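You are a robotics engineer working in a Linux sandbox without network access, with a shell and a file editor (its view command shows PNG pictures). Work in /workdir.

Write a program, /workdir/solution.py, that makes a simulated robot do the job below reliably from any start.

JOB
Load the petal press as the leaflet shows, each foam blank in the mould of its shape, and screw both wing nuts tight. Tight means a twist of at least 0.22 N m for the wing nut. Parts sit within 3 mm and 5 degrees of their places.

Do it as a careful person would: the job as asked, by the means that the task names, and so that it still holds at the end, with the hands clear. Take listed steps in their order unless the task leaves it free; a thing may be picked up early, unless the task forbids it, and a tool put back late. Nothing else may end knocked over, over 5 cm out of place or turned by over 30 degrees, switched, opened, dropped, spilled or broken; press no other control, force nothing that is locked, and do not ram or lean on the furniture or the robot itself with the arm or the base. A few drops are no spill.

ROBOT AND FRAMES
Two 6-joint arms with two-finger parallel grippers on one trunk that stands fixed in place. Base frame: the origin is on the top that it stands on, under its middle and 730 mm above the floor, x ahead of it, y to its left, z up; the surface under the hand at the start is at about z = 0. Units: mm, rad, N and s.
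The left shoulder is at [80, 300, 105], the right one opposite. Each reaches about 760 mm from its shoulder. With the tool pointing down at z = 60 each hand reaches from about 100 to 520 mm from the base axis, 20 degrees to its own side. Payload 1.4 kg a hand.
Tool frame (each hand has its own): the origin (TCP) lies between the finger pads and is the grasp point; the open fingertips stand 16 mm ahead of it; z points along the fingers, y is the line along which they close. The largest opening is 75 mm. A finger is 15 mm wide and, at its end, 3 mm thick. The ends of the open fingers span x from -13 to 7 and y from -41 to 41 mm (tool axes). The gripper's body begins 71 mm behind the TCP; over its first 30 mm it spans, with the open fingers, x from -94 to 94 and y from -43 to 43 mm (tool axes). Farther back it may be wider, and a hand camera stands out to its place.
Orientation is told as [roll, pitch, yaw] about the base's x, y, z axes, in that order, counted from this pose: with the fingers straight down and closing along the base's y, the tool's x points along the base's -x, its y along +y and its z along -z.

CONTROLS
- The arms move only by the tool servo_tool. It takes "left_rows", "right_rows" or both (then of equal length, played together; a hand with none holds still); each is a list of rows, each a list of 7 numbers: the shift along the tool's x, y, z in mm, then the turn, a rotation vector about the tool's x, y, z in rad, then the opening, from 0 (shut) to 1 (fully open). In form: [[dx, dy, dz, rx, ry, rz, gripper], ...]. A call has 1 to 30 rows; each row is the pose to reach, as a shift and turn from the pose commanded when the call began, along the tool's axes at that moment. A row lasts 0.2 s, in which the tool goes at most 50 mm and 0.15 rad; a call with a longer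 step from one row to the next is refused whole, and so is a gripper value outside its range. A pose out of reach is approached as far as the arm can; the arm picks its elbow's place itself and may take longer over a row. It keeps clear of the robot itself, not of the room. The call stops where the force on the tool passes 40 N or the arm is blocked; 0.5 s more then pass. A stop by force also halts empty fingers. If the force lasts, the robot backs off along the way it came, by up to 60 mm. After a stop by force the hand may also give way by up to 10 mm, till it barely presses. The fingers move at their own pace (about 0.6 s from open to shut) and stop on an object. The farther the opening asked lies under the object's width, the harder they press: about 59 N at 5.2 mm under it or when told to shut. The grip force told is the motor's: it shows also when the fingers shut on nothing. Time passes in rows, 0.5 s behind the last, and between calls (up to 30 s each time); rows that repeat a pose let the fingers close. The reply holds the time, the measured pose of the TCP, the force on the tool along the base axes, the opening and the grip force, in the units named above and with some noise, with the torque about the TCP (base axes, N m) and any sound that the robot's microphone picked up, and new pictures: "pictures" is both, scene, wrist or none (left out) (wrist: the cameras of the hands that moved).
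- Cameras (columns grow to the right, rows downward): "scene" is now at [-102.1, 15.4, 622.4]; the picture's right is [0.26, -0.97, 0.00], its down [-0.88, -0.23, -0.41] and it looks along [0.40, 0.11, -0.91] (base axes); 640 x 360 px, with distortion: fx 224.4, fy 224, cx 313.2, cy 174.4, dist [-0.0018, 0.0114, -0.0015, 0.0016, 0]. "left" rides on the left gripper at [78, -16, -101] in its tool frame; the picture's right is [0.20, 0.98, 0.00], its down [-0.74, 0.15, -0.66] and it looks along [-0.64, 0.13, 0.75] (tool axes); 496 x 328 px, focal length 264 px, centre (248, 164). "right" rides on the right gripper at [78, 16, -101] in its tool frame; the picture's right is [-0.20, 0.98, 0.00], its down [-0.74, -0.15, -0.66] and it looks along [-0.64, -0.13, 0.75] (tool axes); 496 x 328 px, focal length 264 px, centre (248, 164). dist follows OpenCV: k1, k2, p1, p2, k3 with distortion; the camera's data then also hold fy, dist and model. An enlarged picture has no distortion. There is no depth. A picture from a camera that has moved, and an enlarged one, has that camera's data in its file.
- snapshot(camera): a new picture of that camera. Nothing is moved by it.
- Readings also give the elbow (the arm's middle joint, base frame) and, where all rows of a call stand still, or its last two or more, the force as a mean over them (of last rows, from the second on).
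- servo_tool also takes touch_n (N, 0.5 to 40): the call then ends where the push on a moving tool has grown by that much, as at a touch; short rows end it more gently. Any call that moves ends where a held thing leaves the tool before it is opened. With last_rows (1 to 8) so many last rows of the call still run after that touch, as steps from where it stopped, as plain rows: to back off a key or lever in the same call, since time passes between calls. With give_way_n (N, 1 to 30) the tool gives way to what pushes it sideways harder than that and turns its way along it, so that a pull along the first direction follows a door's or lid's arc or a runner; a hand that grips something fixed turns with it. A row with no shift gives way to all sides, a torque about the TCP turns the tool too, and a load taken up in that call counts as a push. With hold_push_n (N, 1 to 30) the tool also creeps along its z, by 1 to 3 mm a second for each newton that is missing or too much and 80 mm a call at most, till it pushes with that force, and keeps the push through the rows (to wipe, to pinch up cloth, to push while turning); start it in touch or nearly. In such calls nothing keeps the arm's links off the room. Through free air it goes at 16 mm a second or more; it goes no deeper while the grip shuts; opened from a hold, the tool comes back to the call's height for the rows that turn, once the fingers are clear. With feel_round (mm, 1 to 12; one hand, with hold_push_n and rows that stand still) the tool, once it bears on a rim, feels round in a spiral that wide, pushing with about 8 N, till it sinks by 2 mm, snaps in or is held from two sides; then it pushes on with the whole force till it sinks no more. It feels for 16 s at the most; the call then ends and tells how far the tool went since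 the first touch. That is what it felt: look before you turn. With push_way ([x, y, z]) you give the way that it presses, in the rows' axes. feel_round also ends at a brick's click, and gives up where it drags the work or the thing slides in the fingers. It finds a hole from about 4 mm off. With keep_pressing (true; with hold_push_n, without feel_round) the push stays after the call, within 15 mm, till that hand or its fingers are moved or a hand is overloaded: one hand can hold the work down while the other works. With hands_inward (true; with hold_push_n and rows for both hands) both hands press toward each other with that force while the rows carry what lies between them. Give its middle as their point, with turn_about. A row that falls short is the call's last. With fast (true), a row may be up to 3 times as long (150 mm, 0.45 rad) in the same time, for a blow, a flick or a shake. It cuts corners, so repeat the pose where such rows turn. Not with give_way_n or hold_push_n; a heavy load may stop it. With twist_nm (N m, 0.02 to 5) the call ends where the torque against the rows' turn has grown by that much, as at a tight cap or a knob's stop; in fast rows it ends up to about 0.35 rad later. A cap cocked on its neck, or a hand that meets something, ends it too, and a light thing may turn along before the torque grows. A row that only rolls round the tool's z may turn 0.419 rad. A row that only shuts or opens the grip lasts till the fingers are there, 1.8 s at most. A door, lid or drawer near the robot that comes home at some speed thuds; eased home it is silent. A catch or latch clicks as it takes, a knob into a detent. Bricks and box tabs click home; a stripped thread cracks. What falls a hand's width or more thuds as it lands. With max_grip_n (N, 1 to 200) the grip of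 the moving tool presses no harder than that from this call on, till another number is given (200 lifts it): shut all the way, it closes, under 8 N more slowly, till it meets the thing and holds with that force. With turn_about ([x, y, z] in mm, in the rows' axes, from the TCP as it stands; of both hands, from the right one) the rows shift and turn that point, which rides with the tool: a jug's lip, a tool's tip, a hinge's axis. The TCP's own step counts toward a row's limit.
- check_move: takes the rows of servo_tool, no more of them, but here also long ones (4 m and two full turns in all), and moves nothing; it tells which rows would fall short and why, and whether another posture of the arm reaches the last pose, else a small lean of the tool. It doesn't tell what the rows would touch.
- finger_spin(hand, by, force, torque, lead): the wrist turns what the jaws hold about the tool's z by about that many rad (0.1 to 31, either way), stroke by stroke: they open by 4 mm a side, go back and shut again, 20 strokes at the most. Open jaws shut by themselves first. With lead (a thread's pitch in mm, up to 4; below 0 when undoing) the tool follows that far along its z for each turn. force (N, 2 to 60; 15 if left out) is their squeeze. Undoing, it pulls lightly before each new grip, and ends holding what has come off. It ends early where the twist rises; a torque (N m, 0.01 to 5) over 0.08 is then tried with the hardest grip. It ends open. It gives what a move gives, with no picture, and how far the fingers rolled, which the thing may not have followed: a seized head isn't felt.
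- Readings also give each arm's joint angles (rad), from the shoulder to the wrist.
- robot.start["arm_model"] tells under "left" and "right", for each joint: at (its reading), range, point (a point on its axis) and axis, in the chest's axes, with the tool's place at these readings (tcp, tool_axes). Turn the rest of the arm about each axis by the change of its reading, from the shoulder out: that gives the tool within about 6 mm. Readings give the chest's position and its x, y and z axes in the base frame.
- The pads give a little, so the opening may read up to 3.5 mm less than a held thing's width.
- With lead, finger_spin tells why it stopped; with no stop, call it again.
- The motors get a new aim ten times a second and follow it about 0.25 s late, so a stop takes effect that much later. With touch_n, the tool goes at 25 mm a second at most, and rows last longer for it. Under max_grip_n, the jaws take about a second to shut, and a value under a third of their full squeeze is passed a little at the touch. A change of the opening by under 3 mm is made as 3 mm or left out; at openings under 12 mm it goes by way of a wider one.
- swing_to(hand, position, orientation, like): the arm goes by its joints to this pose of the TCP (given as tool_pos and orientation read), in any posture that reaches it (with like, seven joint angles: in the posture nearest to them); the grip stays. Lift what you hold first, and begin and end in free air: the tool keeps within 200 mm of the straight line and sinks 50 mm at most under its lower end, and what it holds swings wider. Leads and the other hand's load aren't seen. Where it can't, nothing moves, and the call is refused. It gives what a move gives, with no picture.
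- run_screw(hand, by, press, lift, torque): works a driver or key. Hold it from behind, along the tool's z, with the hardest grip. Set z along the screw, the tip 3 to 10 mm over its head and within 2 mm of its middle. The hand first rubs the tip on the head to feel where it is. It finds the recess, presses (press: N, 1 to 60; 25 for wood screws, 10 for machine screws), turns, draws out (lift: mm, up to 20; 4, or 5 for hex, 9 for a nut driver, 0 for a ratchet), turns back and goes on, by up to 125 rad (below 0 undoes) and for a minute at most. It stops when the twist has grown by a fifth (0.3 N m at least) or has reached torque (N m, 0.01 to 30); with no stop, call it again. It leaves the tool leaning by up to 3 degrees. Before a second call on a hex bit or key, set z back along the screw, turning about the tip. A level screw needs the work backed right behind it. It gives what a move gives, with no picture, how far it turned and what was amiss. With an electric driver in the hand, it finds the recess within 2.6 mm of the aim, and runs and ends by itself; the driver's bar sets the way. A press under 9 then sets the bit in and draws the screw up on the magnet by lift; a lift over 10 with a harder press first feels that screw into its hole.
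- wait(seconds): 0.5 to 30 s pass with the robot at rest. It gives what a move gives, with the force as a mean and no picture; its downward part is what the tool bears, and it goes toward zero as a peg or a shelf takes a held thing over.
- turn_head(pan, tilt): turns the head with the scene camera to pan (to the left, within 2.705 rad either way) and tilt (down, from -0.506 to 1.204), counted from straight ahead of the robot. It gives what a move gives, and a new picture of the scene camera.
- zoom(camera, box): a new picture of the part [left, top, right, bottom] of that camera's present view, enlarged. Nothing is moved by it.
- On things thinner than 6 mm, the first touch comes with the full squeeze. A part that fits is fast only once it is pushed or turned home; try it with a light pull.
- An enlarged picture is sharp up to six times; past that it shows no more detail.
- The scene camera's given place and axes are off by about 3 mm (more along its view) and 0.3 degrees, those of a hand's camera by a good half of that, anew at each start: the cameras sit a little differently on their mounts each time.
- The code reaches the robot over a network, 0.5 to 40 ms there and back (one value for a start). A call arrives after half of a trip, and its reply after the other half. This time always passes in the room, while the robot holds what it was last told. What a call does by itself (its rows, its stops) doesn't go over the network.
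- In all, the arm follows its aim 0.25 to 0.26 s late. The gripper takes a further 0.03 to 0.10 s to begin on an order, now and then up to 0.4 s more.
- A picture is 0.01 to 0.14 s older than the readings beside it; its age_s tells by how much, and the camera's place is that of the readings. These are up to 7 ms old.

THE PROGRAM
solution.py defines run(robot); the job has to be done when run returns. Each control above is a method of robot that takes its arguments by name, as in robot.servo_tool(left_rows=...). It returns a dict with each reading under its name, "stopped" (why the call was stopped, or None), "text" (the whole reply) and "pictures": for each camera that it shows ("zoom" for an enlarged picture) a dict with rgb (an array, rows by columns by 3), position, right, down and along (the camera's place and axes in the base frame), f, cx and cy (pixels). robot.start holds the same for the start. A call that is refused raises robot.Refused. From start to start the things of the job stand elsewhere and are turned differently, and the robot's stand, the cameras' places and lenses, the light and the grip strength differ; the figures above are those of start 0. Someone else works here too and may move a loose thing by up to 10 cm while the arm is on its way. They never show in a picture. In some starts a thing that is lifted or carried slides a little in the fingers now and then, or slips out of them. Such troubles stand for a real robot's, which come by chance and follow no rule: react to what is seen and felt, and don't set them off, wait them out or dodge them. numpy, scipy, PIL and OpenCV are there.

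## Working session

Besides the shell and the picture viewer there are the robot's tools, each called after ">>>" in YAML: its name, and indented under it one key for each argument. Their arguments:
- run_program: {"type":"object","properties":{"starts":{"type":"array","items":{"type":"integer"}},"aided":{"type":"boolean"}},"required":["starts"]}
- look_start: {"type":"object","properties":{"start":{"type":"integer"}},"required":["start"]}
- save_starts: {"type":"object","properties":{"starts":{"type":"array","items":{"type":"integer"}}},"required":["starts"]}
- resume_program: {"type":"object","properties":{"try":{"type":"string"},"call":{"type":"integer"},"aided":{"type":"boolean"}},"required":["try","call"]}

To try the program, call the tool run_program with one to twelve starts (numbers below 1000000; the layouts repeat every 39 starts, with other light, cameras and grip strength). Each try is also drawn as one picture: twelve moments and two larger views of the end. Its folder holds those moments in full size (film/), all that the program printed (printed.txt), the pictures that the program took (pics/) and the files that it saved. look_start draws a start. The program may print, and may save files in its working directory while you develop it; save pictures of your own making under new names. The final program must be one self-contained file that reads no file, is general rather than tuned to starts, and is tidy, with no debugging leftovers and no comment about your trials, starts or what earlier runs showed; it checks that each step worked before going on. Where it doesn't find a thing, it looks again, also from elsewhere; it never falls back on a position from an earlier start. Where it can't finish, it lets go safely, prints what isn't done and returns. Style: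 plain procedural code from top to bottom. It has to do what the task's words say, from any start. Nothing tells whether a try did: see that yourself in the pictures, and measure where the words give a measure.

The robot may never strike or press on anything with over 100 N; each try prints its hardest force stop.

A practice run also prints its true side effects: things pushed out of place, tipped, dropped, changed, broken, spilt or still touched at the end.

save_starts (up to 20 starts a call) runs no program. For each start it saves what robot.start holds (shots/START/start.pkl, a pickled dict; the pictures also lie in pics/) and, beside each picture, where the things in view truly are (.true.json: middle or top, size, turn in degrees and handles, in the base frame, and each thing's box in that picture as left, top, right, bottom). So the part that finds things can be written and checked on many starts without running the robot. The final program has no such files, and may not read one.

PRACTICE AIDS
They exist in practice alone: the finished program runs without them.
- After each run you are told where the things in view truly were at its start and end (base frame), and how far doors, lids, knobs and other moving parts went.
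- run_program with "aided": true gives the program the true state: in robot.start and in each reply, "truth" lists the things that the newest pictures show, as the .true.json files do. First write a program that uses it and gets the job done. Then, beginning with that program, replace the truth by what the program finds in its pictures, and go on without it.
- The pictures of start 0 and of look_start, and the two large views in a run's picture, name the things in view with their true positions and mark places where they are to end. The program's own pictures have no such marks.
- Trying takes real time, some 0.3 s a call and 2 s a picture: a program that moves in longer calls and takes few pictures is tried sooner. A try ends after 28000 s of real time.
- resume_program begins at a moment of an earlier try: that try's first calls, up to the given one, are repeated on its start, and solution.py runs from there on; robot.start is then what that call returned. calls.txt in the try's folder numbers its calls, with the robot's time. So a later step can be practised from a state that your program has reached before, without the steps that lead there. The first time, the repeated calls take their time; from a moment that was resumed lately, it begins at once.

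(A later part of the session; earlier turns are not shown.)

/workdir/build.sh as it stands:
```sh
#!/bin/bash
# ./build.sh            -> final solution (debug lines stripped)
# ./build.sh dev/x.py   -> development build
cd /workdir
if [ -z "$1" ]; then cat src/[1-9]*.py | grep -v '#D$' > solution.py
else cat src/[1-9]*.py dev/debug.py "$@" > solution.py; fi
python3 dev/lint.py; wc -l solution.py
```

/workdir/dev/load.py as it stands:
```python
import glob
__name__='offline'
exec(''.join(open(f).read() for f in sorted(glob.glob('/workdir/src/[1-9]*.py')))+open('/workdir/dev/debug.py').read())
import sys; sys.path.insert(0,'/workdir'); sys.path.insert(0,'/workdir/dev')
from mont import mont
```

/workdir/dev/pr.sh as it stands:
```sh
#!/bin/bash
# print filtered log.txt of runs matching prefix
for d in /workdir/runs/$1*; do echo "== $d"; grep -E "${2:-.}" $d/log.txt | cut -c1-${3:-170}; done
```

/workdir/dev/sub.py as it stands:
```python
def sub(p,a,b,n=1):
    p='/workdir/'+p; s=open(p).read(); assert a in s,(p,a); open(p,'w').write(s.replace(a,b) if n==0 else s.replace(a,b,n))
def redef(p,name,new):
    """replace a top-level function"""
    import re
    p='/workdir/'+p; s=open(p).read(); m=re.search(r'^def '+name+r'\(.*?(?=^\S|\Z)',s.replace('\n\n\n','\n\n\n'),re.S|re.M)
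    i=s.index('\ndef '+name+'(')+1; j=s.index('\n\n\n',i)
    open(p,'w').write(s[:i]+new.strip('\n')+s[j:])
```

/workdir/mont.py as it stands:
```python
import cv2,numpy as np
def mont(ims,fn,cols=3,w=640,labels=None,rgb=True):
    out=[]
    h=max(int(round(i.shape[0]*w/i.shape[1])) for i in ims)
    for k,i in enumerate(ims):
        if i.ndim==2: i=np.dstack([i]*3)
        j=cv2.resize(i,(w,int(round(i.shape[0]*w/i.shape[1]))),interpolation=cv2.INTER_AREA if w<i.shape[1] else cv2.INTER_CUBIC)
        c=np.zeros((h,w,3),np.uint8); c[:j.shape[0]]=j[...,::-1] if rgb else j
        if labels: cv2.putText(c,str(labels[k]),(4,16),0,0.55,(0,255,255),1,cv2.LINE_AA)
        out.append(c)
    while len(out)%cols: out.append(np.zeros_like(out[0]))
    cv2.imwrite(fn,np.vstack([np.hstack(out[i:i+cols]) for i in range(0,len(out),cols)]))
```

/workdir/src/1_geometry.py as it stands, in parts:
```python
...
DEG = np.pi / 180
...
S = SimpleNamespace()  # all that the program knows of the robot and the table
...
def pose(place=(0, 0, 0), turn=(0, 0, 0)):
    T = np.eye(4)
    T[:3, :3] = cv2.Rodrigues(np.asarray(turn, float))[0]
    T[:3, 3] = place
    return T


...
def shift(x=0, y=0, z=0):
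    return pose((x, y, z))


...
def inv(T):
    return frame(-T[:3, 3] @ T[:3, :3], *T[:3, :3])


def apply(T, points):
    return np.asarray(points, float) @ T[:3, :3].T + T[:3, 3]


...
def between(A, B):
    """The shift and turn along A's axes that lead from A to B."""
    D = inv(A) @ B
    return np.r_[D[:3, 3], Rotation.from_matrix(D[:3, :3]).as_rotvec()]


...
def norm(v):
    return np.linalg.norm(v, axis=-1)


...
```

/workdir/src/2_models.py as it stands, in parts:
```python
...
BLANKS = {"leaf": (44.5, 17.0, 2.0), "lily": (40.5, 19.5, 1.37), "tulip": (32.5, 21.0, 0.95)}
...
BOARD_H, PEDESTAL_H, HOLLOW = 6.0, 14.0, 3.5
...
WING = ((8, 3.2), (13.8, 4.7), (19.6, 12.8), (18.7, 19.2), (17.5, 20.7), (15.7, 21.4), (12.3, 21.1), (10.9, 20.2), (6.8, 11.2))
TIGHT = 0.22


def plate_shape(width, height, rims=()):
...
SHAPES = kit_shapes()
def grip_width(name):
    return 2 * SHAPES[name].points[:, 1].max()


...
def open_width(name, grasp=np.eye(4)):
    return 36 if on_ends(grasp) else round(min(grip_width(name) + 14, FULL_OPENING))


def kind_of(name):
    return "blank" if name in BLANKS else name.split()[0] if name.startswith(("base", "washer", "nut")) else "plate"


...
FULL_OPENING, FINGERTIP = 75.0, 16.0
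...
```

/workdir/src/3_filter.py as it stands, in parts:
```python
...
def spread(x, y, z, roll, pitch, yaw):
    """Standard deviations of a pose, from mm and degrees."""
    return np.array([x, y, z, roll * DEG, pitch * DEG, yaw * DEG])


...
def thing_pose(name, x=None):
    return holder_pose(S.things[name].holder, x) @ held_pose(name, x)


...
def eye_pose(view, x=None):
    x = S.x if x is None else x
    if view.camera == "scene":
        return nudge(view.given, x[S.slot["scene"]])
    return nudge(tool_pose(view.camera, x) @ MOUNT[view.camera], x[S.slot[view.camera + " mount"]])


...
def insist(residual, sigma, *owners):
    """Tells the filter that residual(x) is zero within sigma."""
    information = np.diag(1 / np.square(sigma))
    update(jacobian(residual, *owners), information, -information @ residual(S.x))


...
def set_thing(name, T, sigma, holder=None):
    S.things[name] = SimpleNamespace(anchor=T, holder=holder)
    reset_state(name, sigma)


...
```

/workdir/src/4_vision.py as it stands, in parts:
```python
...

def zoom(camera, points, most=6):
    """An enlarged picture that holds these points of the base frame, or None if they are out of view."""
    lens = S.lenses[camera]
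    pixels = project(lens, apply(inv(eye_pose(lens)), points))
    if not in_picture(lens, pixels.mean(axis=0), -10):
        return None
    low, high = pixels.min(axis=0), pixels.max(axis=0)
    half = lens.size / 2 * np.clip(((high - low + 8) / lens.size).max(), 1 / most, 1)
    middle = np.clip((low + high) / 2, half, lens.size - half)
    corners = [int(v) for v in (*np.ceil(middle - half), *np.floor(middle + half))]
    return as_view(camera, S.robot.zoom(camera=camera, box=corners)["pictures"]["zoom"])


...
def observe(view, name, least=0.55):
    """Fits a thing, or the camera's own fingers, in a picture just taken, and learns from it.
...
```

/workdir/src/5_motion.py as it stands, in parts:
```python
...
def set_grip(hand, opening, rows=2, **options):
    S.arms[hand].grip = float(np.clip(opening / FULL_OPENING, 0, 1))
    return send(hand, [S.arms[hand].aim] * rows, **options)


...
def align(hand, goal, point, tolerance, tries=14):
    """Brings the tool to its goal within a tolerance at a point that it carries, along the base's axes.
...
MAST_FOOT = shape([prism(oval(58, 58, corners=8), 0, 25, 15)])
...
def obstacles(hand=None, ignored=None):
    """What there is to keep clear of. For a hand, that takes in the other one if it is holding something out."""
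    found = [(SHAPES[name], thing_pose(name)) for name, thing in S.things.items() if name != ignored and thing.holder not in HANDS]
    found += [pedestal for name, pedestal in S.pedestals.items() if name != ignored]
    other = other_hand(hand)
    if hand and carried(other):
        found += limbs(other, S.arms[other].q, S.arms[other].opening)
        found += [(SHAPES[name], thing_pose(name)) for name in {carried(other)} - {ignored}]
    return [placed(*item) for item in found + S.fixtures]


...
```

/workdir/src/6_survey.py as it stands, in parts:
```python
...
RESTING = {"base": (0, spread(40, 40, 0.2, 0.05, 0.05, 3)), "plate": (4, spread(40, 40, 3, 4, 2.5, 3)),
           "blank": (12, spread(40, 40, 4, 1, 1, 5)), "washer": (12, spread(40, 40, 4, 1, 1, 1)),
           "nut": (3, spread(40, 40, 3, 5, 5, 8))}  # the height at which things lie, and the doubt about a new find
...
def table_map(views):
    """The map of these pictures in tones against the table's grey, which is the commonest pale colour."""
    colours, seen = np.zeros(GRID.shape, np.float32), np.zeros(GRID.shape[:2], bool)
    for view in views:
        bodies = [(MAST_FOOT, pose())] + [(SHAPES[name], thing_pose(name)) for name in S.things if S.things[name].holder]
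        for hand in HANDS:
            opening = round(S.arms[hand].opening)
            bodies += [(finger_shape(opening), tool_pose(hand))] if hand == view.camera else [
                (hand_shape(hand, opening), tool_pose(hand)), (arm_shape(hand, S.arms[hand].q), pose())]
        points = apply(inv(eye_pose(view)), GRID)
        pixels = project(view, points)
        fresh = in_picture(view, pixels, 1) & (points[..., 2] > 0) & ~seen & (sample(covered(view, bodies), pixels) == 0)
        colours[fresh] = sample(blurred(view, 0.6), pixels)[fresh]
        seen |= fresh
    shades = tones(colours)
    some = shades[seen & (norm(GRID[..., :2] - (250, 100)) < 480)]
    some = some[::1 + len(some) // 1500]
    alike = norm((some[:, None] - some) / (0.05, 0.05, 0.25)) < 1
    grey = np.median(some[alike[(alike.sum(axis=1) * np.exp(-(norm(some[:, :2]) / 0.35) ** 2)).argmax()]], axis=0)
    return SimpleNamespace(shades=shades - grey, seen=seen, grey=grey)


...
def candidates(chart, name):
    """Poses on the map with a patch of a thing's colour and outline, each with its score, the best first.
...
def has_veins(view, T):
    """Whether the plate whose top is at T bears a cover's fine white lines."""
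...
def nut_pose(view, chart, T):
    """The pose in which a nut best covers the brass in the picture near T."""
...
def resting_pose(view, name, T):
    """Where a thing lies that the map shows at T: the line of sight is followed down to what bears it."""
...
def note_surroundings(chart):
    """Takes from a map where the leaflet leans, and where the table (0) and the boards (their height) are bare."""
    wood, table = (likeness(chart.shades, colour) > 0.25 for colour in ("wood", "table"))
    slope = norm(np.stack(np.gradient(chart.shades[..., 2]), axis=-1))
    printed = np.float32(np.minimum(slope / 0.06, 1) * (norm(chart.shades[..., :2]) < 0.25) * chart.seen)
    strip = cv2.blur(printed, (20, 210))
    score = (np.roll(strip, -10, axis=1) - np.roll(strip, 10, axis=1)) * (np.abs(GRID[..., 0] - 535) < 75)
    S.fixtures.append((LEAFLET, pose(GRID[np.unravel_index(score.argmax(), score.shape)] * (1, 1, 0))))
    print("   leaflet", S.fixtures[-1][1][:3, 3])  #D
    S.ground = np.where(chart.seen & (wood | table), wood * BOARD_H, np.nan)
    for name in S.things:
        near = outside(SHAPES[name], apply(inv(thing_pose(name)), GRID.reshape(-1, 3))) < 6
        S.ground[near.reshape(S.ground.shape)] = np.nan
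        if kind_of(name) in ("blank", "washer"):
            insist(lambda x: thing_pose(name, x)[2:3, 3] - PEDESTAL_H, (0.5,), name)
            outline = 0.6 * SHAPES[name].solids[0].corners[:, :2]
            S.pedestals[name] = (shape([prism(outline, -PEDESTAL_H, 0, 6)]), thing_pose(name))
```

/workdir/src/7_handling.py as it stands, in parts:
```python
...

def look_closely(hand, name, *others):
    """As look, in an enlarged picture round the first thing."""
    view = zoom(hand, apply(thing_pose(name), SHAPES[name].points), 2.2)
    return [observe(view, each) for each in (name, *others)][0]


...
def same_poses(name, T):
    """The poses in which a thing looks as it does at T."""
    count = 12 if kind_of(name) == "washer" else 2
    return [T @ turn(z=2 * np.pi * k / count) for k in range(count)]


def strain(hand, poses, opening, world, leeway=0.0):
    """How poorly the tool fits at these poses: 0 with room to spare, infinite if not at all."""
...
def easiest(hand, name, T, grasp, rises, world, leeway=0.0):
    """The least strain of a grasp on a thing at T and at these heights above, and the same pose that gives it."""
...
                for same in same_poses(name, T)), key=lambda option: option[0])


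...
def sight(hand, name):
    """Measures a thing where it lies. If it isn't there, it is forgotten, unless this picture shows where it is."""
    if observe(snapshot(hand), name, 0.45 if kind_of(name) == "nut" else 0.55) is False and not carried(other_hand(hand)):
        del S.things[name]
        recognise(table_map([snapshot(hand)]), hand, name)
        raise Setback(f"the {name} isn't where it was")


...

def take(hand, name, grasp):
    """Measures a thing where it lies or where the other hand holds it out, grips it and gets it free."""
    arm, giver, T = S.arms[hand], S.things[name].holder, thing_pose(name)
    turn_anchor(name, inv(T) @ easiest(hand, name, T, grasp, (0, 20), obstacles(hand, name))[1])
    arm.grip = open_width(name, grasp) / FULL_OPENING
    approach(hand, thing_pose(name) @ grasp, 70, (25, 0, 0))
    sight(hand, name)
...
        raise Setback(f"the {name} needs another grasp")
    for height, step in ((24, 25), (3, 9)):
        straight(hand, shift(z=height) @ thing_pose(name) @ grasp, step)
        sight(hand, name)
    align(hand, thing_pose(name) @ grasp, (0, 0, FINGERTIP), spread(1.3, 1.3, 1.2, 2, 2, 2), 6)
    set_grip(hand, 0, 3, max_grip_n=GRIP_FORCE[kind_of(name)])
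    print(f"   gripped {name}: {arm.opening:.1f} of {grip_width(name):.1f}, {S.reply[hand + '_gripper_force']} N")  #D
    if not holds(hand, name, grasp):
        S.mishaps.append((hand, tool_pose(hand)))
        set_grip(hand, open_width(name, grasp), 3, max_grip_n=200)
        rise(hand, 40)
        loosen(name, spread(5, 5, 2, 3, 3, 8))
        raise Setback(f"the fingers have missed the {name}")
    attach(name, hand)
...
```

```bash
cd /workdir && python3 - <<'E'
import sys; sys.path.insert(0,'dev')
from sub import *
sub('src/6_survey.py','bodies = [(MAST_FOOT, pose())] + [(SHAPES[name], thing_pose(name)) for name in S.things if S.things[name].holder]','bodies = [(MAST_FOOT, pose())]')
sub('src/6_survey.py','"blank": (12, spread(40, 40, 4, 1, 1, 5)), "washer": (12, spread(40, 40, 4, 1, 1, 1)),','"blank": (10, spread(40, 40, 4, 4, 3, 5)), "washer": (10, spread(40, 40, 4, 2, 2, 1)),')
sub('src/6_survey.py','''insist(lambda x: thing_pose(name, x)[2:3, 3] - PEDESTAL_H, (0.5,), name)''','''insist(lambda x: thing_pose(name, x)[2, [0, 1, 3]] - (0, 0, PEDESTAL_H), (DEG, DEG, 0.5), name)''')
redef('src/6_survey.py','recognise','''
def is_known(camera, name, T):
    """Whether the line of sight to this pose of a thing goes through the middle of another one of its kind."""
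    def middle(each, B):
        return apply(inv(eye_pose(S.lenses[camera])) @ B, SHAPES[each].corners.mean(axis=0))

    line = middle(name, T) / norm(middle(name, T))
    others = [each for each in S.things if each != name and kind_of(each) == kind_of(name) != "blank"]
    return any(norm(np.cross(line, middle(each, thing_pose(each)))) < 15 for each in others)


def recognise(chart, camera, name):
    """Tries the map's candidates for a thing in a close picture each, until its model fits."""
    kind = kind_of(name)
    for T, score in candidates(chart, name):
        view = None if is_known(camera, name, T) else zoom(camera, apply(T, 1.4 * SHAPES[name].points * (1, 1, 0.8)))
        if view is None or name.endswith(("mould", "cover")) and has_veins(view, T) != name.endswith("cover"):
            continue
        T = nut_pose(view, chart, resting_pose(view, name, T)) if kind == "nut" else resting_pose(view, name, T)
        set_thing(name, T, RESTING[kind][1])
        spotted = (inv(eye_pose(view)) @ T)[:3, 3]
        insist(lambda x: (inv(eye_pose(view, x)) @ thing_pose(name, x))[:3, 3] - spotted, (3, 3, 40), name, camera)
        if observe(view, name, np.clip(1.15 - score, 0.45, 0.65)) and not is_known(camera, name, thing_pose(name)):
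            return True
        del S.things[name]
    return False
''')
sub('src/4_vision.py','def zoom(camera, points, most=6):','def zoom(camera, points):')
sub('src/4_vision.py','1 / most, 1)','1 / (6 if camera == "scene" else 2.2), 1)')
redef('src/7_handling.py','look_closely','')
sub('src/7_handling.py','\n\n\n\n\n\n','\n\n\n')
# flat things: the last millimetres may end on what bears them
sub('src/7_handling.py','''    return min(((strain(hand, [shift(z=rise) @ same @ grasp for rise in rises], open_width(name, grasp), world, leeway), same)
                for same in same_poses(name, T)), key=lambda option: option[0])''','''    lifts = [shift(z=max(rise, 4 * (kind_of(name) in FLAT))) for rise in rises]  # fingertips may stand on what bears it
    return min(((strain(hand, [lift @ same @ grasp for lift in lifts], open_width(name, grasp), world, leeway), same)
                for same in same_poses(name, T)), key=lambda option: option[0])''')
sub('src/2_models.py','TIGHT = 0.22\n','TIGHT = 0.22\nFLAT = ("blank", "washer")\n')
sub('src/6_survey.py','in ("blank", "washer"):','in FLAT:')
sub('src/7_handling.py','''    if np.isinf(strain(hand, [thing_pose(name) @ grasp], open_width(name, grasp), obstacles(hand, name), 1.5)):
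''','''    if np.isinf(easiest(hand, name, thing_pose(name), grasp, (0,), obstacles(hand, name), 1.5)[0]):
''')
sub('src/7_handling.py','''    align(hand, thing_pose(name) @ grasp, (0, 0, FINGERTIP), spread(1.3, 1.3, 1.2, 2, 2, 2), 6)
''','''    if kind_of(name) in FLAT and not on_pedestal(name):
        grasp = shift(z=2.3) @ grasp
    align(hand, thing_pose(name) @ grasp, (0, 0, FINGERTIP), spread(1.3, 1.3, 1.2, 2, 2, 2), 6)
    if name in BLANKS:  # the light grip that foam needs would stall where the fingertips rub
        set_grip(hand, 0.87 * grip_width(name))
''')
sub('src/7_handling.py','''def take(hand, name, grasp):''','''def on_pedestal(name):
    return name in S.pedestals and norm(between(S.pedestals[name][1], thing_pose(name))[:3]) < 10


def take(hand, name, grasp):''')
sub('src/5_motion.py','''for name, pedestal in S.pedestals.items() if name != ignored]''','''for name, pedestal in S.pedestals.items() if name != ignored]''')
E
grep -n "look_closely\|zoom(" src/*.py | cut -c1-140; cat > dev/sv_test.py <<'E'
E
cat dev/sv.py | head -40; ls dev
```

```text
src/4_vision.py:26:def zoom(camera, points):
src/4_vision.py:36:    return as_view(camera, S.robot.zoom(camera=camera, box=corners)["pictures"]["zoom"])
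src/6_survey.py:163:        view = None if is_known(camera, name, T) else zoom(camera, apply(T, 1.4 * SHAPES[name].points * (1, 1, 0.8)))
src/6_survey.py:180:    return table_map([as_view("scene", S.robot.zoom(camera="scene", box=part)["pictures"]["zoom"]) for part in boxes])
src/8_job.py:25:        view = zoom("scene", apply(thing_pose(name), SHAPES[name].points * (1.1, 1.5, -3)))
src/8_job.py:39:    return observe(zoom("scene", apply(thing_pose("base"), SHAPES["base"].points * (2, 3, 1))), "base")
exec(open('/workdir/dev/load.py').read())
def load_survey(n):
    f=sorted(glob.glob(f'/workdir/runs/*_start{n}/survey.pkl'))[-1]
    out,lens,truth=pickle.load(open(f,'rb'))
    S.arms={h:SimpleNamespace(q=out[0][0][h],opening=75,slack=np.zeros(6)) for h in HANDS}
    start_filter(); S.lenses={'scene':lens}; DBG.all_truth=truth; DBG.save=False
    return out
def posture(out,k):
    for h in HANDS: S.arms[h].q=out[k][0][h]
    return out[k][1]
def emulate(views):
    """zoom from the saved tiles"""
    def fake(camera, points, most=6):
        lens=S.lenses['scene']; E=eye_pose(lens); p=apply(inv(E),points); px=project(lens,p)
        k=1/np.clip(((px.max(0)-px.min(0)+8)/lens.size).max(),1/most,1)
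        z=p.mean(0)/norm(p.mean(0)); x=np.cross((0,1,0),z); x/=norm(x); R=frame((0,0,0),x,np.cross(z,x),z)
        v=SimpleNamespace(camera='scene',given=lens.given@R,f=lens.f*k,blurred={},centre=lens.size/2,size=lens.size)
        uv=np.stack(np.meshgrid(np.arange(640)+.5,np.arange(360)+.5),-1); rays=np.dstack([(uv-v.centre)/v.f,np.ones((360,640))])*500
        rgb=np.zeros((360,640,3),np.uint8)
        for t in views:
            q=project(t,apply(inv(t.given)@v.given,rays)); m=in_picture(t,q,1); rgb[m]=sample(t.rgb,q)[m]
        v.rgb=rgb; return v
    globals()['zoom']=fake
debug.py
e1.py
e10.py
e11.py
e12.py
e13.py
e14.py
e2.py
e20.py
e3.py
e4.py
e5.py
e6.py
e7.py
e8.py
e9.py
fits.py
lint.py
load.py
mock.py
mockall.sh
plot.py
pr.sh
r0.py
resume.sh
s1.py
sub.py
sv.py
sv_test.py
x1.py
```

```bash
cd /workdir && rm dev/sv_test.py dev/e[1-9].py dev/e1[0-4].py 2>/dev/null; ./build.sh dev/r0.py && python3 dev/mock.py 4 1 | cut -c1-150
```

```text
2075 solution.py
layout 4
  nut 1: 0.7, inf, inf; 0.7, inf, inf; 0.7, 0.6, inf m=-0 least=14 8s 
  nut 2: 1.2, inf, inf; 1.2, inf, inf; 1.2, 0.9, inf m=-1 least=19 8s 
```

>>> run_program:
  starts: [43,41]
  aided: true

```text
start 43: the program ran to its end; ended at 1375 s after 781 calls; force stops 0; side effects: none; picture: runs/042_start43/film.png
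truly, at the start (base frame, mm): press base middle [274.0, 211.0, 59.0], turned 147.0 degrees; petal mould middle [356.0, 566.0, 12.0], turned -92.0 degrees; leaf blank middle [351.0, 404.0, 16.0], turned -92.0 degrees; mould cover middle [535.0, -169.0, 12.0], turned -133.0 degrees; petal mould middle [492.0, 570.0, 12.0], turned 36.0 degrees; lily blank middle [456.0, 401.0, 16.0], turned -92.0 degrees; mould cover middle [368.0, -144.0, 12.0], turned -88.0 degrees; petal mould middle [164.0, 605.0, 10.0], turned -155.0 degrees; mould cover middle [208.0, -162.0, 12.0], turned 161.0 degrees; clamp bar middle [471.0, 80.0, 13.0], turned 77.0 degrees; washer middle [302.0, 47.0, 15.0], turned 92.0 degrees; washer middle [304.0, -15.0, 15.0], turned 92.0 degrees; wing nut middle [211.0, 17.0, 14.0], turned 87.0 degrees; wing nut middle [264.0, -53.0, 14.0], turned 121.0 degrees; parts board middle [366.0, -82.0, 7.0], turned -88.0 degrees; parts board middle [354.0, 504.0, 7.0], turned -92.0 degrees
truly, at the end (base frame, mm): press base middle [274.0, 211.0, 59.0], turned 147.0 degrees; petal mould middle [273.0, 211.0, 20.0], turned 147.0 degrees; mould cover middle [273.0, 212.0, 32.0], turned 147.0 degrees; petal mould middle [273.0, 211.0, 44.0], turned -33.0 degrees; mould cover middle [274.0, 212.0, 56.0], turned -33.0 degrees; petal mould middle [273.0, 211.0, 68.0], turned 147.0 degrees; mould cover middle [274.0, 211.0, 80.0], turned 147.0 degrees; clamp bar middle [273.0, 212.0, 93.0], turned 146.0 degrees; washer middle [215.0, 251.0, 101.0], turned 88.0 degrees; washer middle [332.0, 173.0, 100.0], turned -29.0 degrees; wing nut middle [332.0, 173.0, 112.0], turned 110.0 degrees; wing nut middle [215.0, 250.0, 112.0], turned -167.0 degrees
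The press is loaded and both wing nuts are tight.

start 41: the program ran to its end; ended at 812 s after 597 calls; force stops 0; side effects: none; picture: runs/042_start41/film.png
truly, at the start (base frame, mm): press base middle [385.0, 252.0, 59.0], turned -48.0 degrees; petal mould middle [354.0, 649.0, 12.0], turned -55.0 degrees; leaf blank middle [351.0, 458.0, 16.0], turned -89.0 degrees; mould cover middle [506.0, -91.0, 12.0], turned 158.0 degrees; petal mould middle [502.0, 634.0, 12.0], turned -60.0 degrees; lily blank middle [456.0, 460.0, 16.0], turned -89.0 degrees; mould cover middle [375.0, -107.0, 12.0], turned -90.0 degrees; petal mould middle [149.0, 598.0, 10.0], turned 67.0 degrees; mould cover middle [270.0, -107.0, 12.0], turned -90.0 degrees; clamp bar middle [440.0, 67.0, 13.0], turned 16.0 degrees; washer middle [315.0, 85.0, 15.0], turned 90.0 degrees; washer middle [315.0, 23.0, 15.0], turned 90.0 degrees; wing nut middle [118.0, 12.0, 9.0], turned 3.0 degrees; wing nut middle [242.0, 94.0, 15.0], turned -13.0 degrees; leaflet middle [643.0, 245.0, 133.0], turned -90.0 degrees; parts board middle [375.0, -45.0, 7.0], turned -90.0 degrees
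truly, at the end (base frame, mm): press base middle [385.0, 252.0, 59.0], turned -48.0 degrees; petal mould middle [384.0, 252.0, 20.0], turned -48.0 degrees; mould cover middle [385.0, 253.0, 32.0], turned 132.0 degrees; petal mould middle [385.0, 252.0, 44.0], turned 132.0 degrees; mould cover middle [384.0, 252.0, 56.0], turned -48.0 degrees; petal mould middle [385.0, 253.0, 68.0], turned -48.0 degrees; mould cover middle [384.0, 252.0, 80.0], turned -48.0 degrees; clamp bar middle [384.0, 252.0, 93.0], turned -48.0 degrees; washer middle [431.0, 200.0, 101.0], turned -78.0 degrees; washer middle [338.0, 304.0, 101.0], turned -55.0 degrees; wing nut middle [118.0, 12.0, 9.0], turned 3.0 degrees; wing nut middle [418.0, 144.0, 8.0], turned -172.0 degrees
! setback: the nut 1 isn't where it was
! setback: the nut 1 isn't in its place
! setback: the nut 1 is out of reach
! setback: the nut 1 is out of reach
! setback: the nut 1 is out of reach
! setback: the nut 1 is out of reach
! setback: the nut 1 is out of reach
! setback: the nut 1 is out of reach
Giving up: the nut 1 is out of reach
Not done: the nut 1 screwed tight, the nut 2 screwed tight
```

```bash
cd /workdir; dev/pr.sh 042 "^STEP|setback|slip|STOP|SHORT|SOUND|overhang|stroke|twist|drawn" 150 | awk '{print}' | cut -c1-150
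```

```text
== /workdir/runs/042_start41
STEP blue mould
STEP leaf
   STOPPED stopped in row 2 (left hand): the held thing left the tool; the commanded pose is now the measured one
   overhang 77 [-0.87 -1.15] [0.3  0.28 0.28 0.28 0.28 0.27 0.26 0.24 0.22 0.21 0.21 0.2 ] 
STEP blue cover
STEP orange mould
STEP lily
   STOPPED stopped in row 2 (left hand): the held thing left the tool; the commanded pose is now the measured one
   overhang 80 [-0.47  0.85] [0.48 0.45 0.45 0.36 0.34 0.31 0.31 0.31 0.27 0.22 0.21 0.2 ] 
STEP orange cover
STEP teal mould
STEP tulip
   STOPPED stopped in row 2 (left hand): the held thing left the tool; the commanded pose is now the measured one
   overhang 80 [3.2  0.56] [0.14 0.12 0.11 0.09 0.09 0.08 0.08 0.07 0.07 0.06 0.05 0.05] 
STEP teal cover
STEP bar
STEP washer 1
STEP washer 2
STEP nut 1
! setback: the nut 1 isn't where it was
   SOUND heard: thud
! setback: the nut 1 isn't in its place
! setback: the nut 1 is out of reach
! setback: the nut 1 is out of reach
! setback: the nut 1 is out of reach
! setback: the nut 1 is out of reach
! setback: the nut 1 is out of reach
! setback: the nut 1 is out of reach
== /workdir/runs/042_start43
STEP blue mould
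STEP leaf
   STOPPED stopped in row 2 (left hand): the held thing left the tool; the commanded pose is now the measured one
   overhang 64 [-0.72 -1.23] [0.31 0.23 0.22 0.18 0.18 0.17 0.16 0.15 0.15 0.14 0.12 0.12] 
STEP blue cover
STEP orange mould
STEP lily
   overhang 80 [-0.48  0.91] [0.39 0.38 0.36 0.31 0.31 0.27 0.26 0.25 0.23 0.2  0.18 0.16] 
STEP orange cover
STEP teal mould
STEP tulip
   STOPPED stopped in row 2 (left hand): the held thing left the tool; the commanded pose is now the measured one
   overhang 80 [3.21 0.54] [0.11 0.11 0.1  0.1  0.1  0.09 0.09 0.07 0.07 0.06 0.05 0.05] 
STEP teal cover
STEP bar
STEP washer 1
STEP washer 2
STEP nut 1
   stroke 0 wings -97 end 111 z 108.9 tight False
   stroke 1 wings -106 end 111 z 108.3 tight False
   stroke 2 wings -106 end 111 z 107.9 tight False
   stroke 3 wings -106 end 111 z 107.3 tight False
   stroke 4 wings -106 end 111 z 106.8 tight False
   stroke 5 wings -106 end 111 z 106.3 tight False
   stroke 6 wings -106 end 111 z 105.8 tight False
   stroke 7 wings -106 end 111 z 105.3 tight False
   stroke 8 wings -106 end 111 z 104.8 tight False
   stroke 9 wings -106 end 111 z 104.2 tight False
   stroke 10 wings -106 end 111 z 103.7 tight False
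   stroke 11 wings -106 end 111 z 103.2 tight False
   STOPPED stopped in row 19 (left hand): the torque grew by the amount asked; the commanded pose is now the measured one
   twist 89 t=968 F=[-3.4  2.8 -0.4] M=[-0.16  0.05  0.35] w=23.9 g=6.8
   twist 90 t=969 F=[ 5.4 -2.8  2.4] M=[-0.11  0.29  0.49] w=24.1 g=7.7
   STOPPED stopped in row 5 (left hand): the held thing left the tool; the commanded pose is now the measured one
   stroke 12 wings -107 end 88 z 102.6 tight True
STEP nut 2
   stroke 0 wings -117 end 104 z 108.7 tight False
   stroke 1 wings -112 end 103 z 108.2 tight False
   stroke 2 wings -112 end 104 z 107.6 tight False
   stroke 3 wings -111 end 103 z 107.1 tight False
   stroke 4 wings -112 end 103 z 106.5 tight False
   stroke 5 wings -112 end 103 z 106.0 tight False
   stroke 6 wings -113 end 103 z 105.4 tight False
   stroke 7 wings -112 end 103 z 104.9 tight False
   stroke 8 wings -112 end 103 z 104.4 tight False
   stroke 9 wings -112 end 104 z 103.9 tight False
   stroke 10 wings -111 end 103 z 103.3 tight False
   STOPPED stopped in row 5 (left hand): the held thing left the tool; the commanded pose is now the measured one
   stroke 11 wings -112 end 102 z 102.8 tight False
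   STOPPED stopped in row 9 (left hand): the torque grew by the amount asked; the commanded pose is now the measured one
   twist 29 t=1359 F=[ 0.9 -1.3  4.8] M=[-0.13 -0.07  0.39] w=25.5 g=23.2
   twist 31 t=1360 F=[ 1.9 -1.6  5.4] M=[-0.13 -0.03  0.44] w=25.6 g=23.5
   twist 32 t=1361 F=[2.2 0.8 3.2] M=[-0.21  0.01  0.46] w=25.7 g=24.8
   twist 34 t=1363 F=[ 4.4 -0.9  2.5] M=[-0.07  0.12  0.47] w=25.9 g=25.6
   STOPPED stopped in row 5 (left hand): the held thing left the tool; the commanded pose is now the measured one
   stroke 12 wings -115 end 31 z 102.3 tight True
```

```bash
cd /workdir && sed -n '/^STEP nut 1/,$p' runs/042_start41/log.txt | grep -v -E "^     try|doubt" | cut -c1-170 | head -100
```

```text
STEP nut 1
   plan nut 1: 7 ways from 0.7, direct inf, relay inf
   way right [ 11.5    0.    -6.5  -69.28 -69.28  69.28]
   travel left legs=1 checks=1 margin=-0 least 17 ends 16 30
   travel right legs=1 checks=1 margin=-0 least 30 ends 30 30
   fit#249 right nut 1: q=0.49 n=136 chi=0.4 d=[-1.42 -0.76  0.56 -0.03 -0.03  0.3 ]
   fit#250 right nut 1: q=0.43 n=126 chi=0.0 d=[-0.8  -0.84 -0.13 -0.05  0.04  0.03]
   candidate nut 1 0.81 [124.  10.] 0
   candidate nut 1 0.69 [236.  92.] 0
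   nut overlap 0.77
   fit#251 right nut 1: q=0.70 n=114 chi=0.6 d=[ 1.   -0.99 -0.15  3.13 -1.85 -0.4 ]
   nut overlap 0.79
   fit#252 right nut 1: q=0.64 n=123 chi=1.6 d=[-4.55  3.96  1.13 -3.45  3.26 -0.08]
! setback: the nut 1 isn't where it was
   plan nut 1: 7 ways from 0.7, direct inf, relay inf
   way right [ 11.5    0.    -6.5  -69.28 -69.28  69.28]
   travel right legs=1 checks=1 margin=-0 least 16 ends 15 30
   fit#253 right nut 1: q=0.80 n=118 chi=0.2 d=[-0.02 -0.34 -0.43 -0.06 -0.02  0.07]
   fit#254 right nut 1: q=0.67 n=136 chi=2.3 d=[ 0.24  1.32 -0.36  0.04 -0.13 -0.2 ]
   TRUTH wing nut (239.0, 94.0, 14.0) -14.0 90
   fit#255 right nut 1: q=0.75 n=127 chi=0.1 d=[ 0.07 -0.05  0.19 -0.02  0.05 -0.  ]
   align 5 [-3.43  1.92  2.31  0.24  1.44 -0.11]
   gripped nut 1: 13.6 of 39.2, 26.2 N
   TRUTH wing nut (240.0, 102.0, 45.0) -43.0 94
   fit#256 right nut 1: q=0.38 n=112 chi=0.0 d=[ 0.33  3.47  0.11 -0.56 -0.08  0.66]
   fit#257 right nut 1: q=0.44 n=99 chi=0.0 d=[ 4.18  2.6   0.41  0.08 -4.25  7.57]
   held [-3.34 -2.79  0.33 -0.1  -0.08  1.58]
   plan nut 1: 7 ways from 0.7, direct inf, relay inf
   meeting 4.856729651819151 (array([349.18,  26.26, 165.42]), array([0.1 , 0.6 , 0.79]), array([ -1.77,   0.  , -23.81,  -0.  ,  12.  ,   0.  ]))
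   travel right legs=1 checks=1 margin=-0 least 27 ends 30 30
   TRUTH wing nut (345.0, 34.0, 174.0) 156.0 38
   fit#258 right nut 1: q=0.45 n=92 chi=0.0 d=[ 8.03  1.38  0.14 -1.11 -8.37 -2.81]
   fit#259 right nut 1: q=0.49 n=93 chi=0.0 d=[ 8.94 -1.66  3.32 -1.27  9.77 -6.01]
   travel left legs=1 checks=1 margin=-0 least 8 ends 30 8
   TRUTH wing nut (345.0, 33.0, 174.0) 156.0 38
   fit#260 left nut 1: q=0.53 n=100 chi=0.9 d=[ 0.46 -1.34 -1.22 -0.64 -0.57 -5.31]
   fit#261 left nut 1: q=0.53 n=106 chi=0.2 d=[-0.54 -0.03  0.    0.4   0.77 -0.06]
   TRUTH wing nut (345.0, 31.0, 172.0) 156.0 39
   fit#262 left nut 1: q=0.48 n=104 chi=0.8 d=[ 0.19  0.68  0.06  0.42 -0.1  -0.18]
   align 2 [ 0.16 -0.11  1.09 -0.22 -0.17  0.15]
   gripped nut 1: 35.7 of 39.2, 27.7 N
   travel right legs=1 checks=1 margin=-0 least 30 ends 30 30
   TRUTH wing nut (343.0, 33.0, 173.0) 153.0 41
   fit#263 left nut 1: q=0.61 n=118 chi=17.4 d=[-3.94 -4.17 -5.01 -7.61  7.01 -3.09]
   held [-3.7  -4.18 -3.06 -6.29  6.   -3.26]
   plan nut 1: 7 ways from 0.7, direct 0.6, relay inf
   travel left legs=2 checks=5 margin=-0 least 23 ends 30 22
   TRUTH wing nut (429.0, 196.0, 161.0) -173.0 26
   fit#264 left nut 1: q=0.46 n=129 chi=0.0 d=[ 0.11 -0.44  0.59 -0.11  0.55 -0.21]
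   fit#265 left nut 1: q=0.46 n=129 chi=0.0 d=[ 0.03 -0.37  0.51 -0.38  0.79 -0.08]
   fit#266 left nut 1: q=0.59 n=126 chi=0.7 d=[-0.09 -0.5   1.28  0.61  6.25 -1.44]
   fit#267 left base: q=0.95 n=164 chi=0.5 d=[-0.32  0.14 -0.1   0.09 -0.05  0.16]
   REL nut 1 on base [-68.4    1.53 142.74  -3.13  -5.73 -46.43]
   align 1 [ 0.23  0.05 -0.21  0.03  0.4   1.07]
   TRUTH wing nut (432.0, 198.0, 141.0) -174.0 29
   fit#268 left nut 1: q=0.53 n=118 chi=0.0 d=[ 0.01  0.1   0.11  0.12 -0.12 -0.01]
   fit#269 left nut 1: q=0.64 n=117 chi=10.1 d=[ 0.07  0.23 -1.44 -0.31  2.24  5.42]
   fit#270 left base: q=0.98 n=148 chi=0.1 d=[ 0.16  0.15 -0.05  0.03 -0.03  0.06]
   REL nut 1 on base [-70.28  -0.08 122.13  -0.31  -1.53 -40.72]
   off [ 0.13  0.42  4.13 -0.3   1.5   4.28]
   TRUTH wing nut (433.0, 197.0, 131.0) -174.0 31
   fit#271 left nut 1: q=0.60 n=116 chi=0.1 d=[-0.25 -0.01 -0.61  0.18  0.07  0.07]
   fit#272 left base: q=0.98 n=148 chi=0.6 d=[ 0.13 -0.35 -0.06 -0.01 -0.01 -0.02]
   REL nut 1 on base [-70.62  -0.26 110.8    1.19  -2.08 -40.71]
   REL nut 1 on base [-70.62  -0.26 110.8    1.19  -2.08 -40.71]
   REL nut 1 on base [-71.82   1.14 110.28  -0.1    0.74 -45.03]
   SOUND heard: thud
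   TRUTH wing nut (418.0, 144.0, 8.0) -172.0 90
   fit#273 left base: q=0.93 n=146 chi=0.1 d=[ 0.38  0.4  -0.1   0.02 -0.03 -0.05]
   fit#274 left nut 1: q=0.41 n=130 chi=0.0 d=[ 3.66 -0.57 -1.66  0.37  0.55  3.38]
   travel left legs=1 checks=1 margin=-0 least 20 ends 20 30
   fit#275 left base: q=0.89 n=136 chi=2.1 d=[ 0.33 -1.76  0.34 -0.14  0.01  0.15]
   fit#276 left nut 1: q=0.41 n=137 chi=0.0 d=[-1.92  0.39 -4.09 -0.2  -0.58 13.12]
   travel left legs=1 checks=1 margin=-0 least 30 ends 30 30
   fit#277 left base: q=0.89 n=191 chi=2.5 d=[-0.77  1.53 -0.04  0.15  0.03 -0.05]
   fit#278 left nut 1: q=0.35 n=140 chi=0.0 d=[-3.14 -2.66 -2.99 -0.04  0.21  0.19]
! setback: the nut 1 isn't in its place
   travel left legs=1 checks=1 margin=-0 least 30 ends 30 30
   candidate nut 1 0.60 [116.   8.] 0
   candidate nut 1 0.59 [410. 138.] 0
   nut overlap 0.67
   fit#279 scene nut 1: q=0.72 n=122 chi=0.5 d=[-2.48  1.87 -0.62 -2.91 -0.57  0.13]
   plan nut 1: 7 ways from 0.7, direct inf, relay inf
! setback: the nut 1 is out of reach
   plan nut 1: 7 ways from 0.7, direct inf, relay inf
! setback: the nut 1 is out of reach
   plan nut 1: 7 ways from 0.7, direct inf, relay inf
! setback: the nut 1 is out of reach
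   plan nut 1: 7 ways from 0.7, direct inf, relay inf
! setback: the nut 1 is out of reach
   plan nut 1: 7 ways from 0.7, direct inf, relay inf
! setback: the nut 1 is out of reach
   plan nut 1: 7 ways from 0.7, direct inf, relay inf
! setback: the nut 1 is out of reach
Giving up: the nut 1 is out of reach
Not done: the nut 1 screwed tight, the nut 2 screwed tight
```

```bash
cd /workdir && cat dev/fits.py; python3 dev/fits.py 042_start41 249,250,255,256,258,260,262,263,269 3
```

```text
import sys,glob,cv2
sys.path.insert(0,'/workdir')
from mont import mont
d=sorted(glob.glob(f'/workdir/runs/{sys.argv[1]}*'))[-1]
ids=[]
for a in sys.argv[2].split(','):
    ids+=list(range(int(a.split('-')[0]),int(a.split('-')[-1])+1))
fs=[f for i in ids for f in glob.glob(f'{d}/**/fit{i:03d}_*.jpg',recursive=True)]
cols=int(sys.argv[3]) if len(sys.argv)>3 else 3
mont([cv2.imread(f) for f in fs],'/workdir/pics/a.png',cols=cols,w=int(sys.argv[4]) if len(sys.argv)>4 else 1680//cols,labels=[f.split('/')[-1][3:-4] for f in fs],rgb=False)
```

View /workdir/pics/a.png

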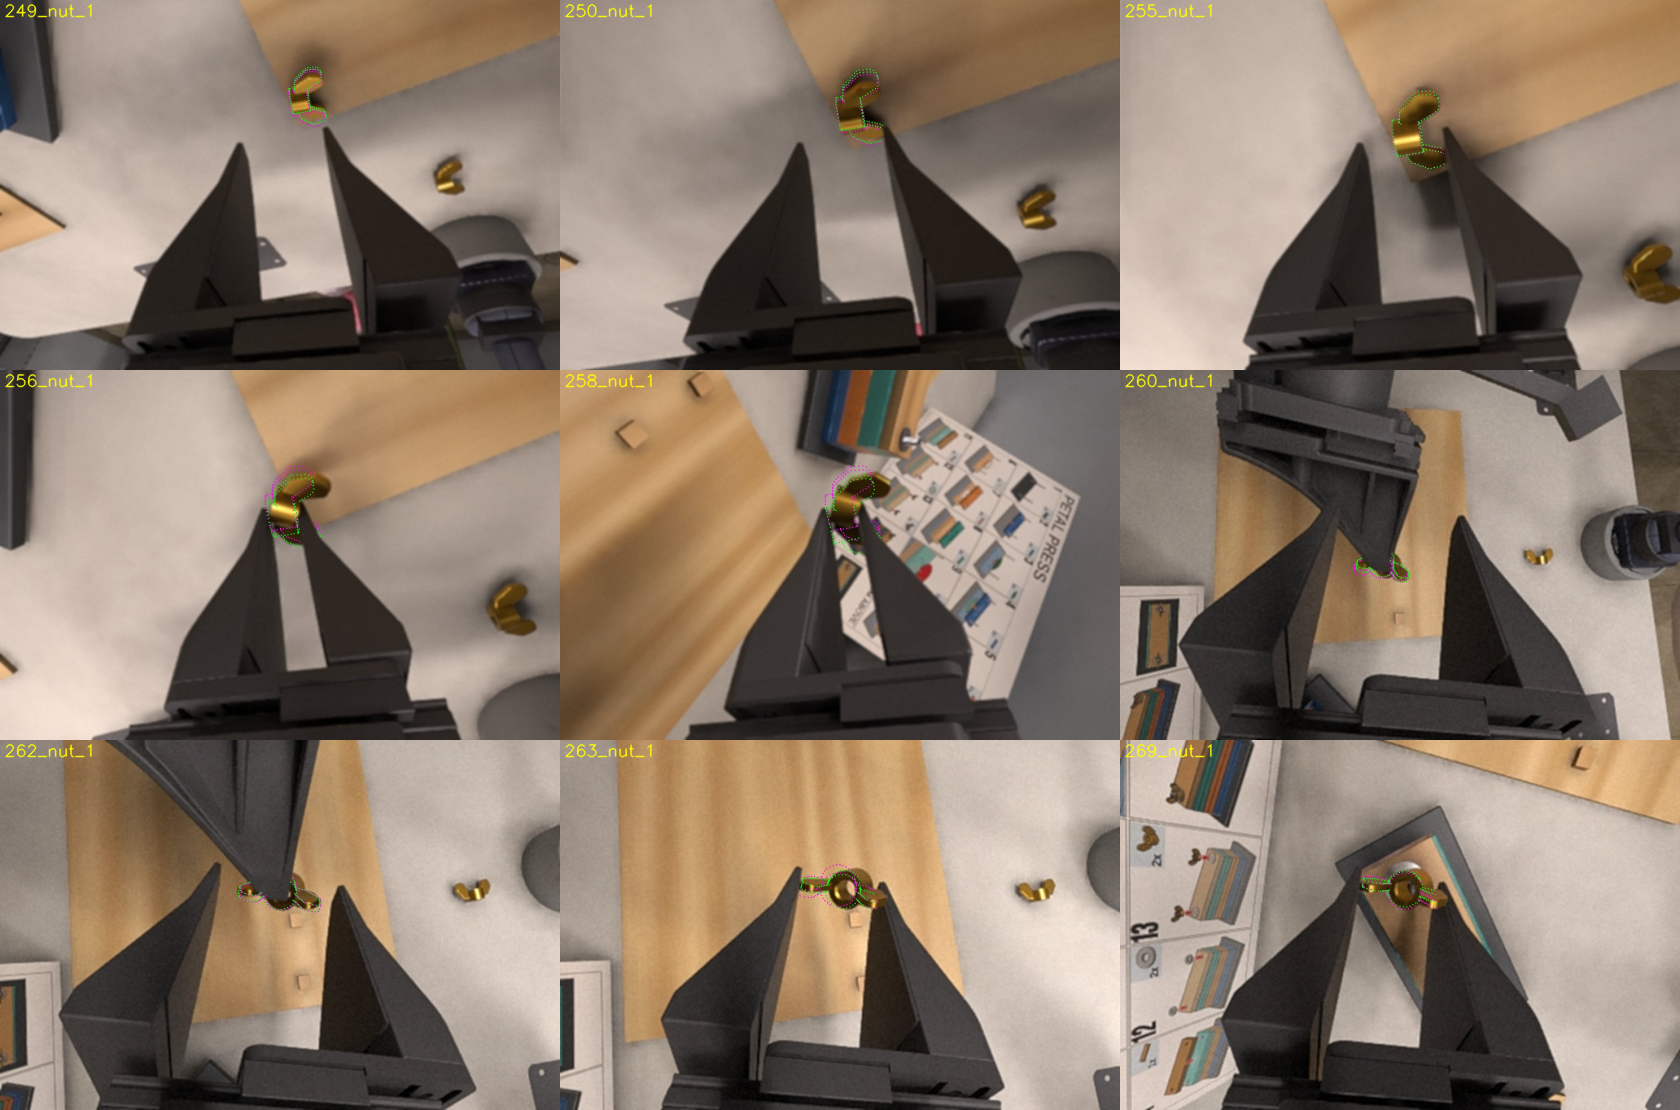

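```bash
cd /workdir && python3 dev/fits.py 042_start41 250,251,252,279 2 800; ls runs/042_start41/pics | wc -l; ls runs/042_start41/pics | tail -5
```

```text
454
645_zoom.png
646_zoom.json
646_zoom.png
647_zoom.json
647_zoom.png
```

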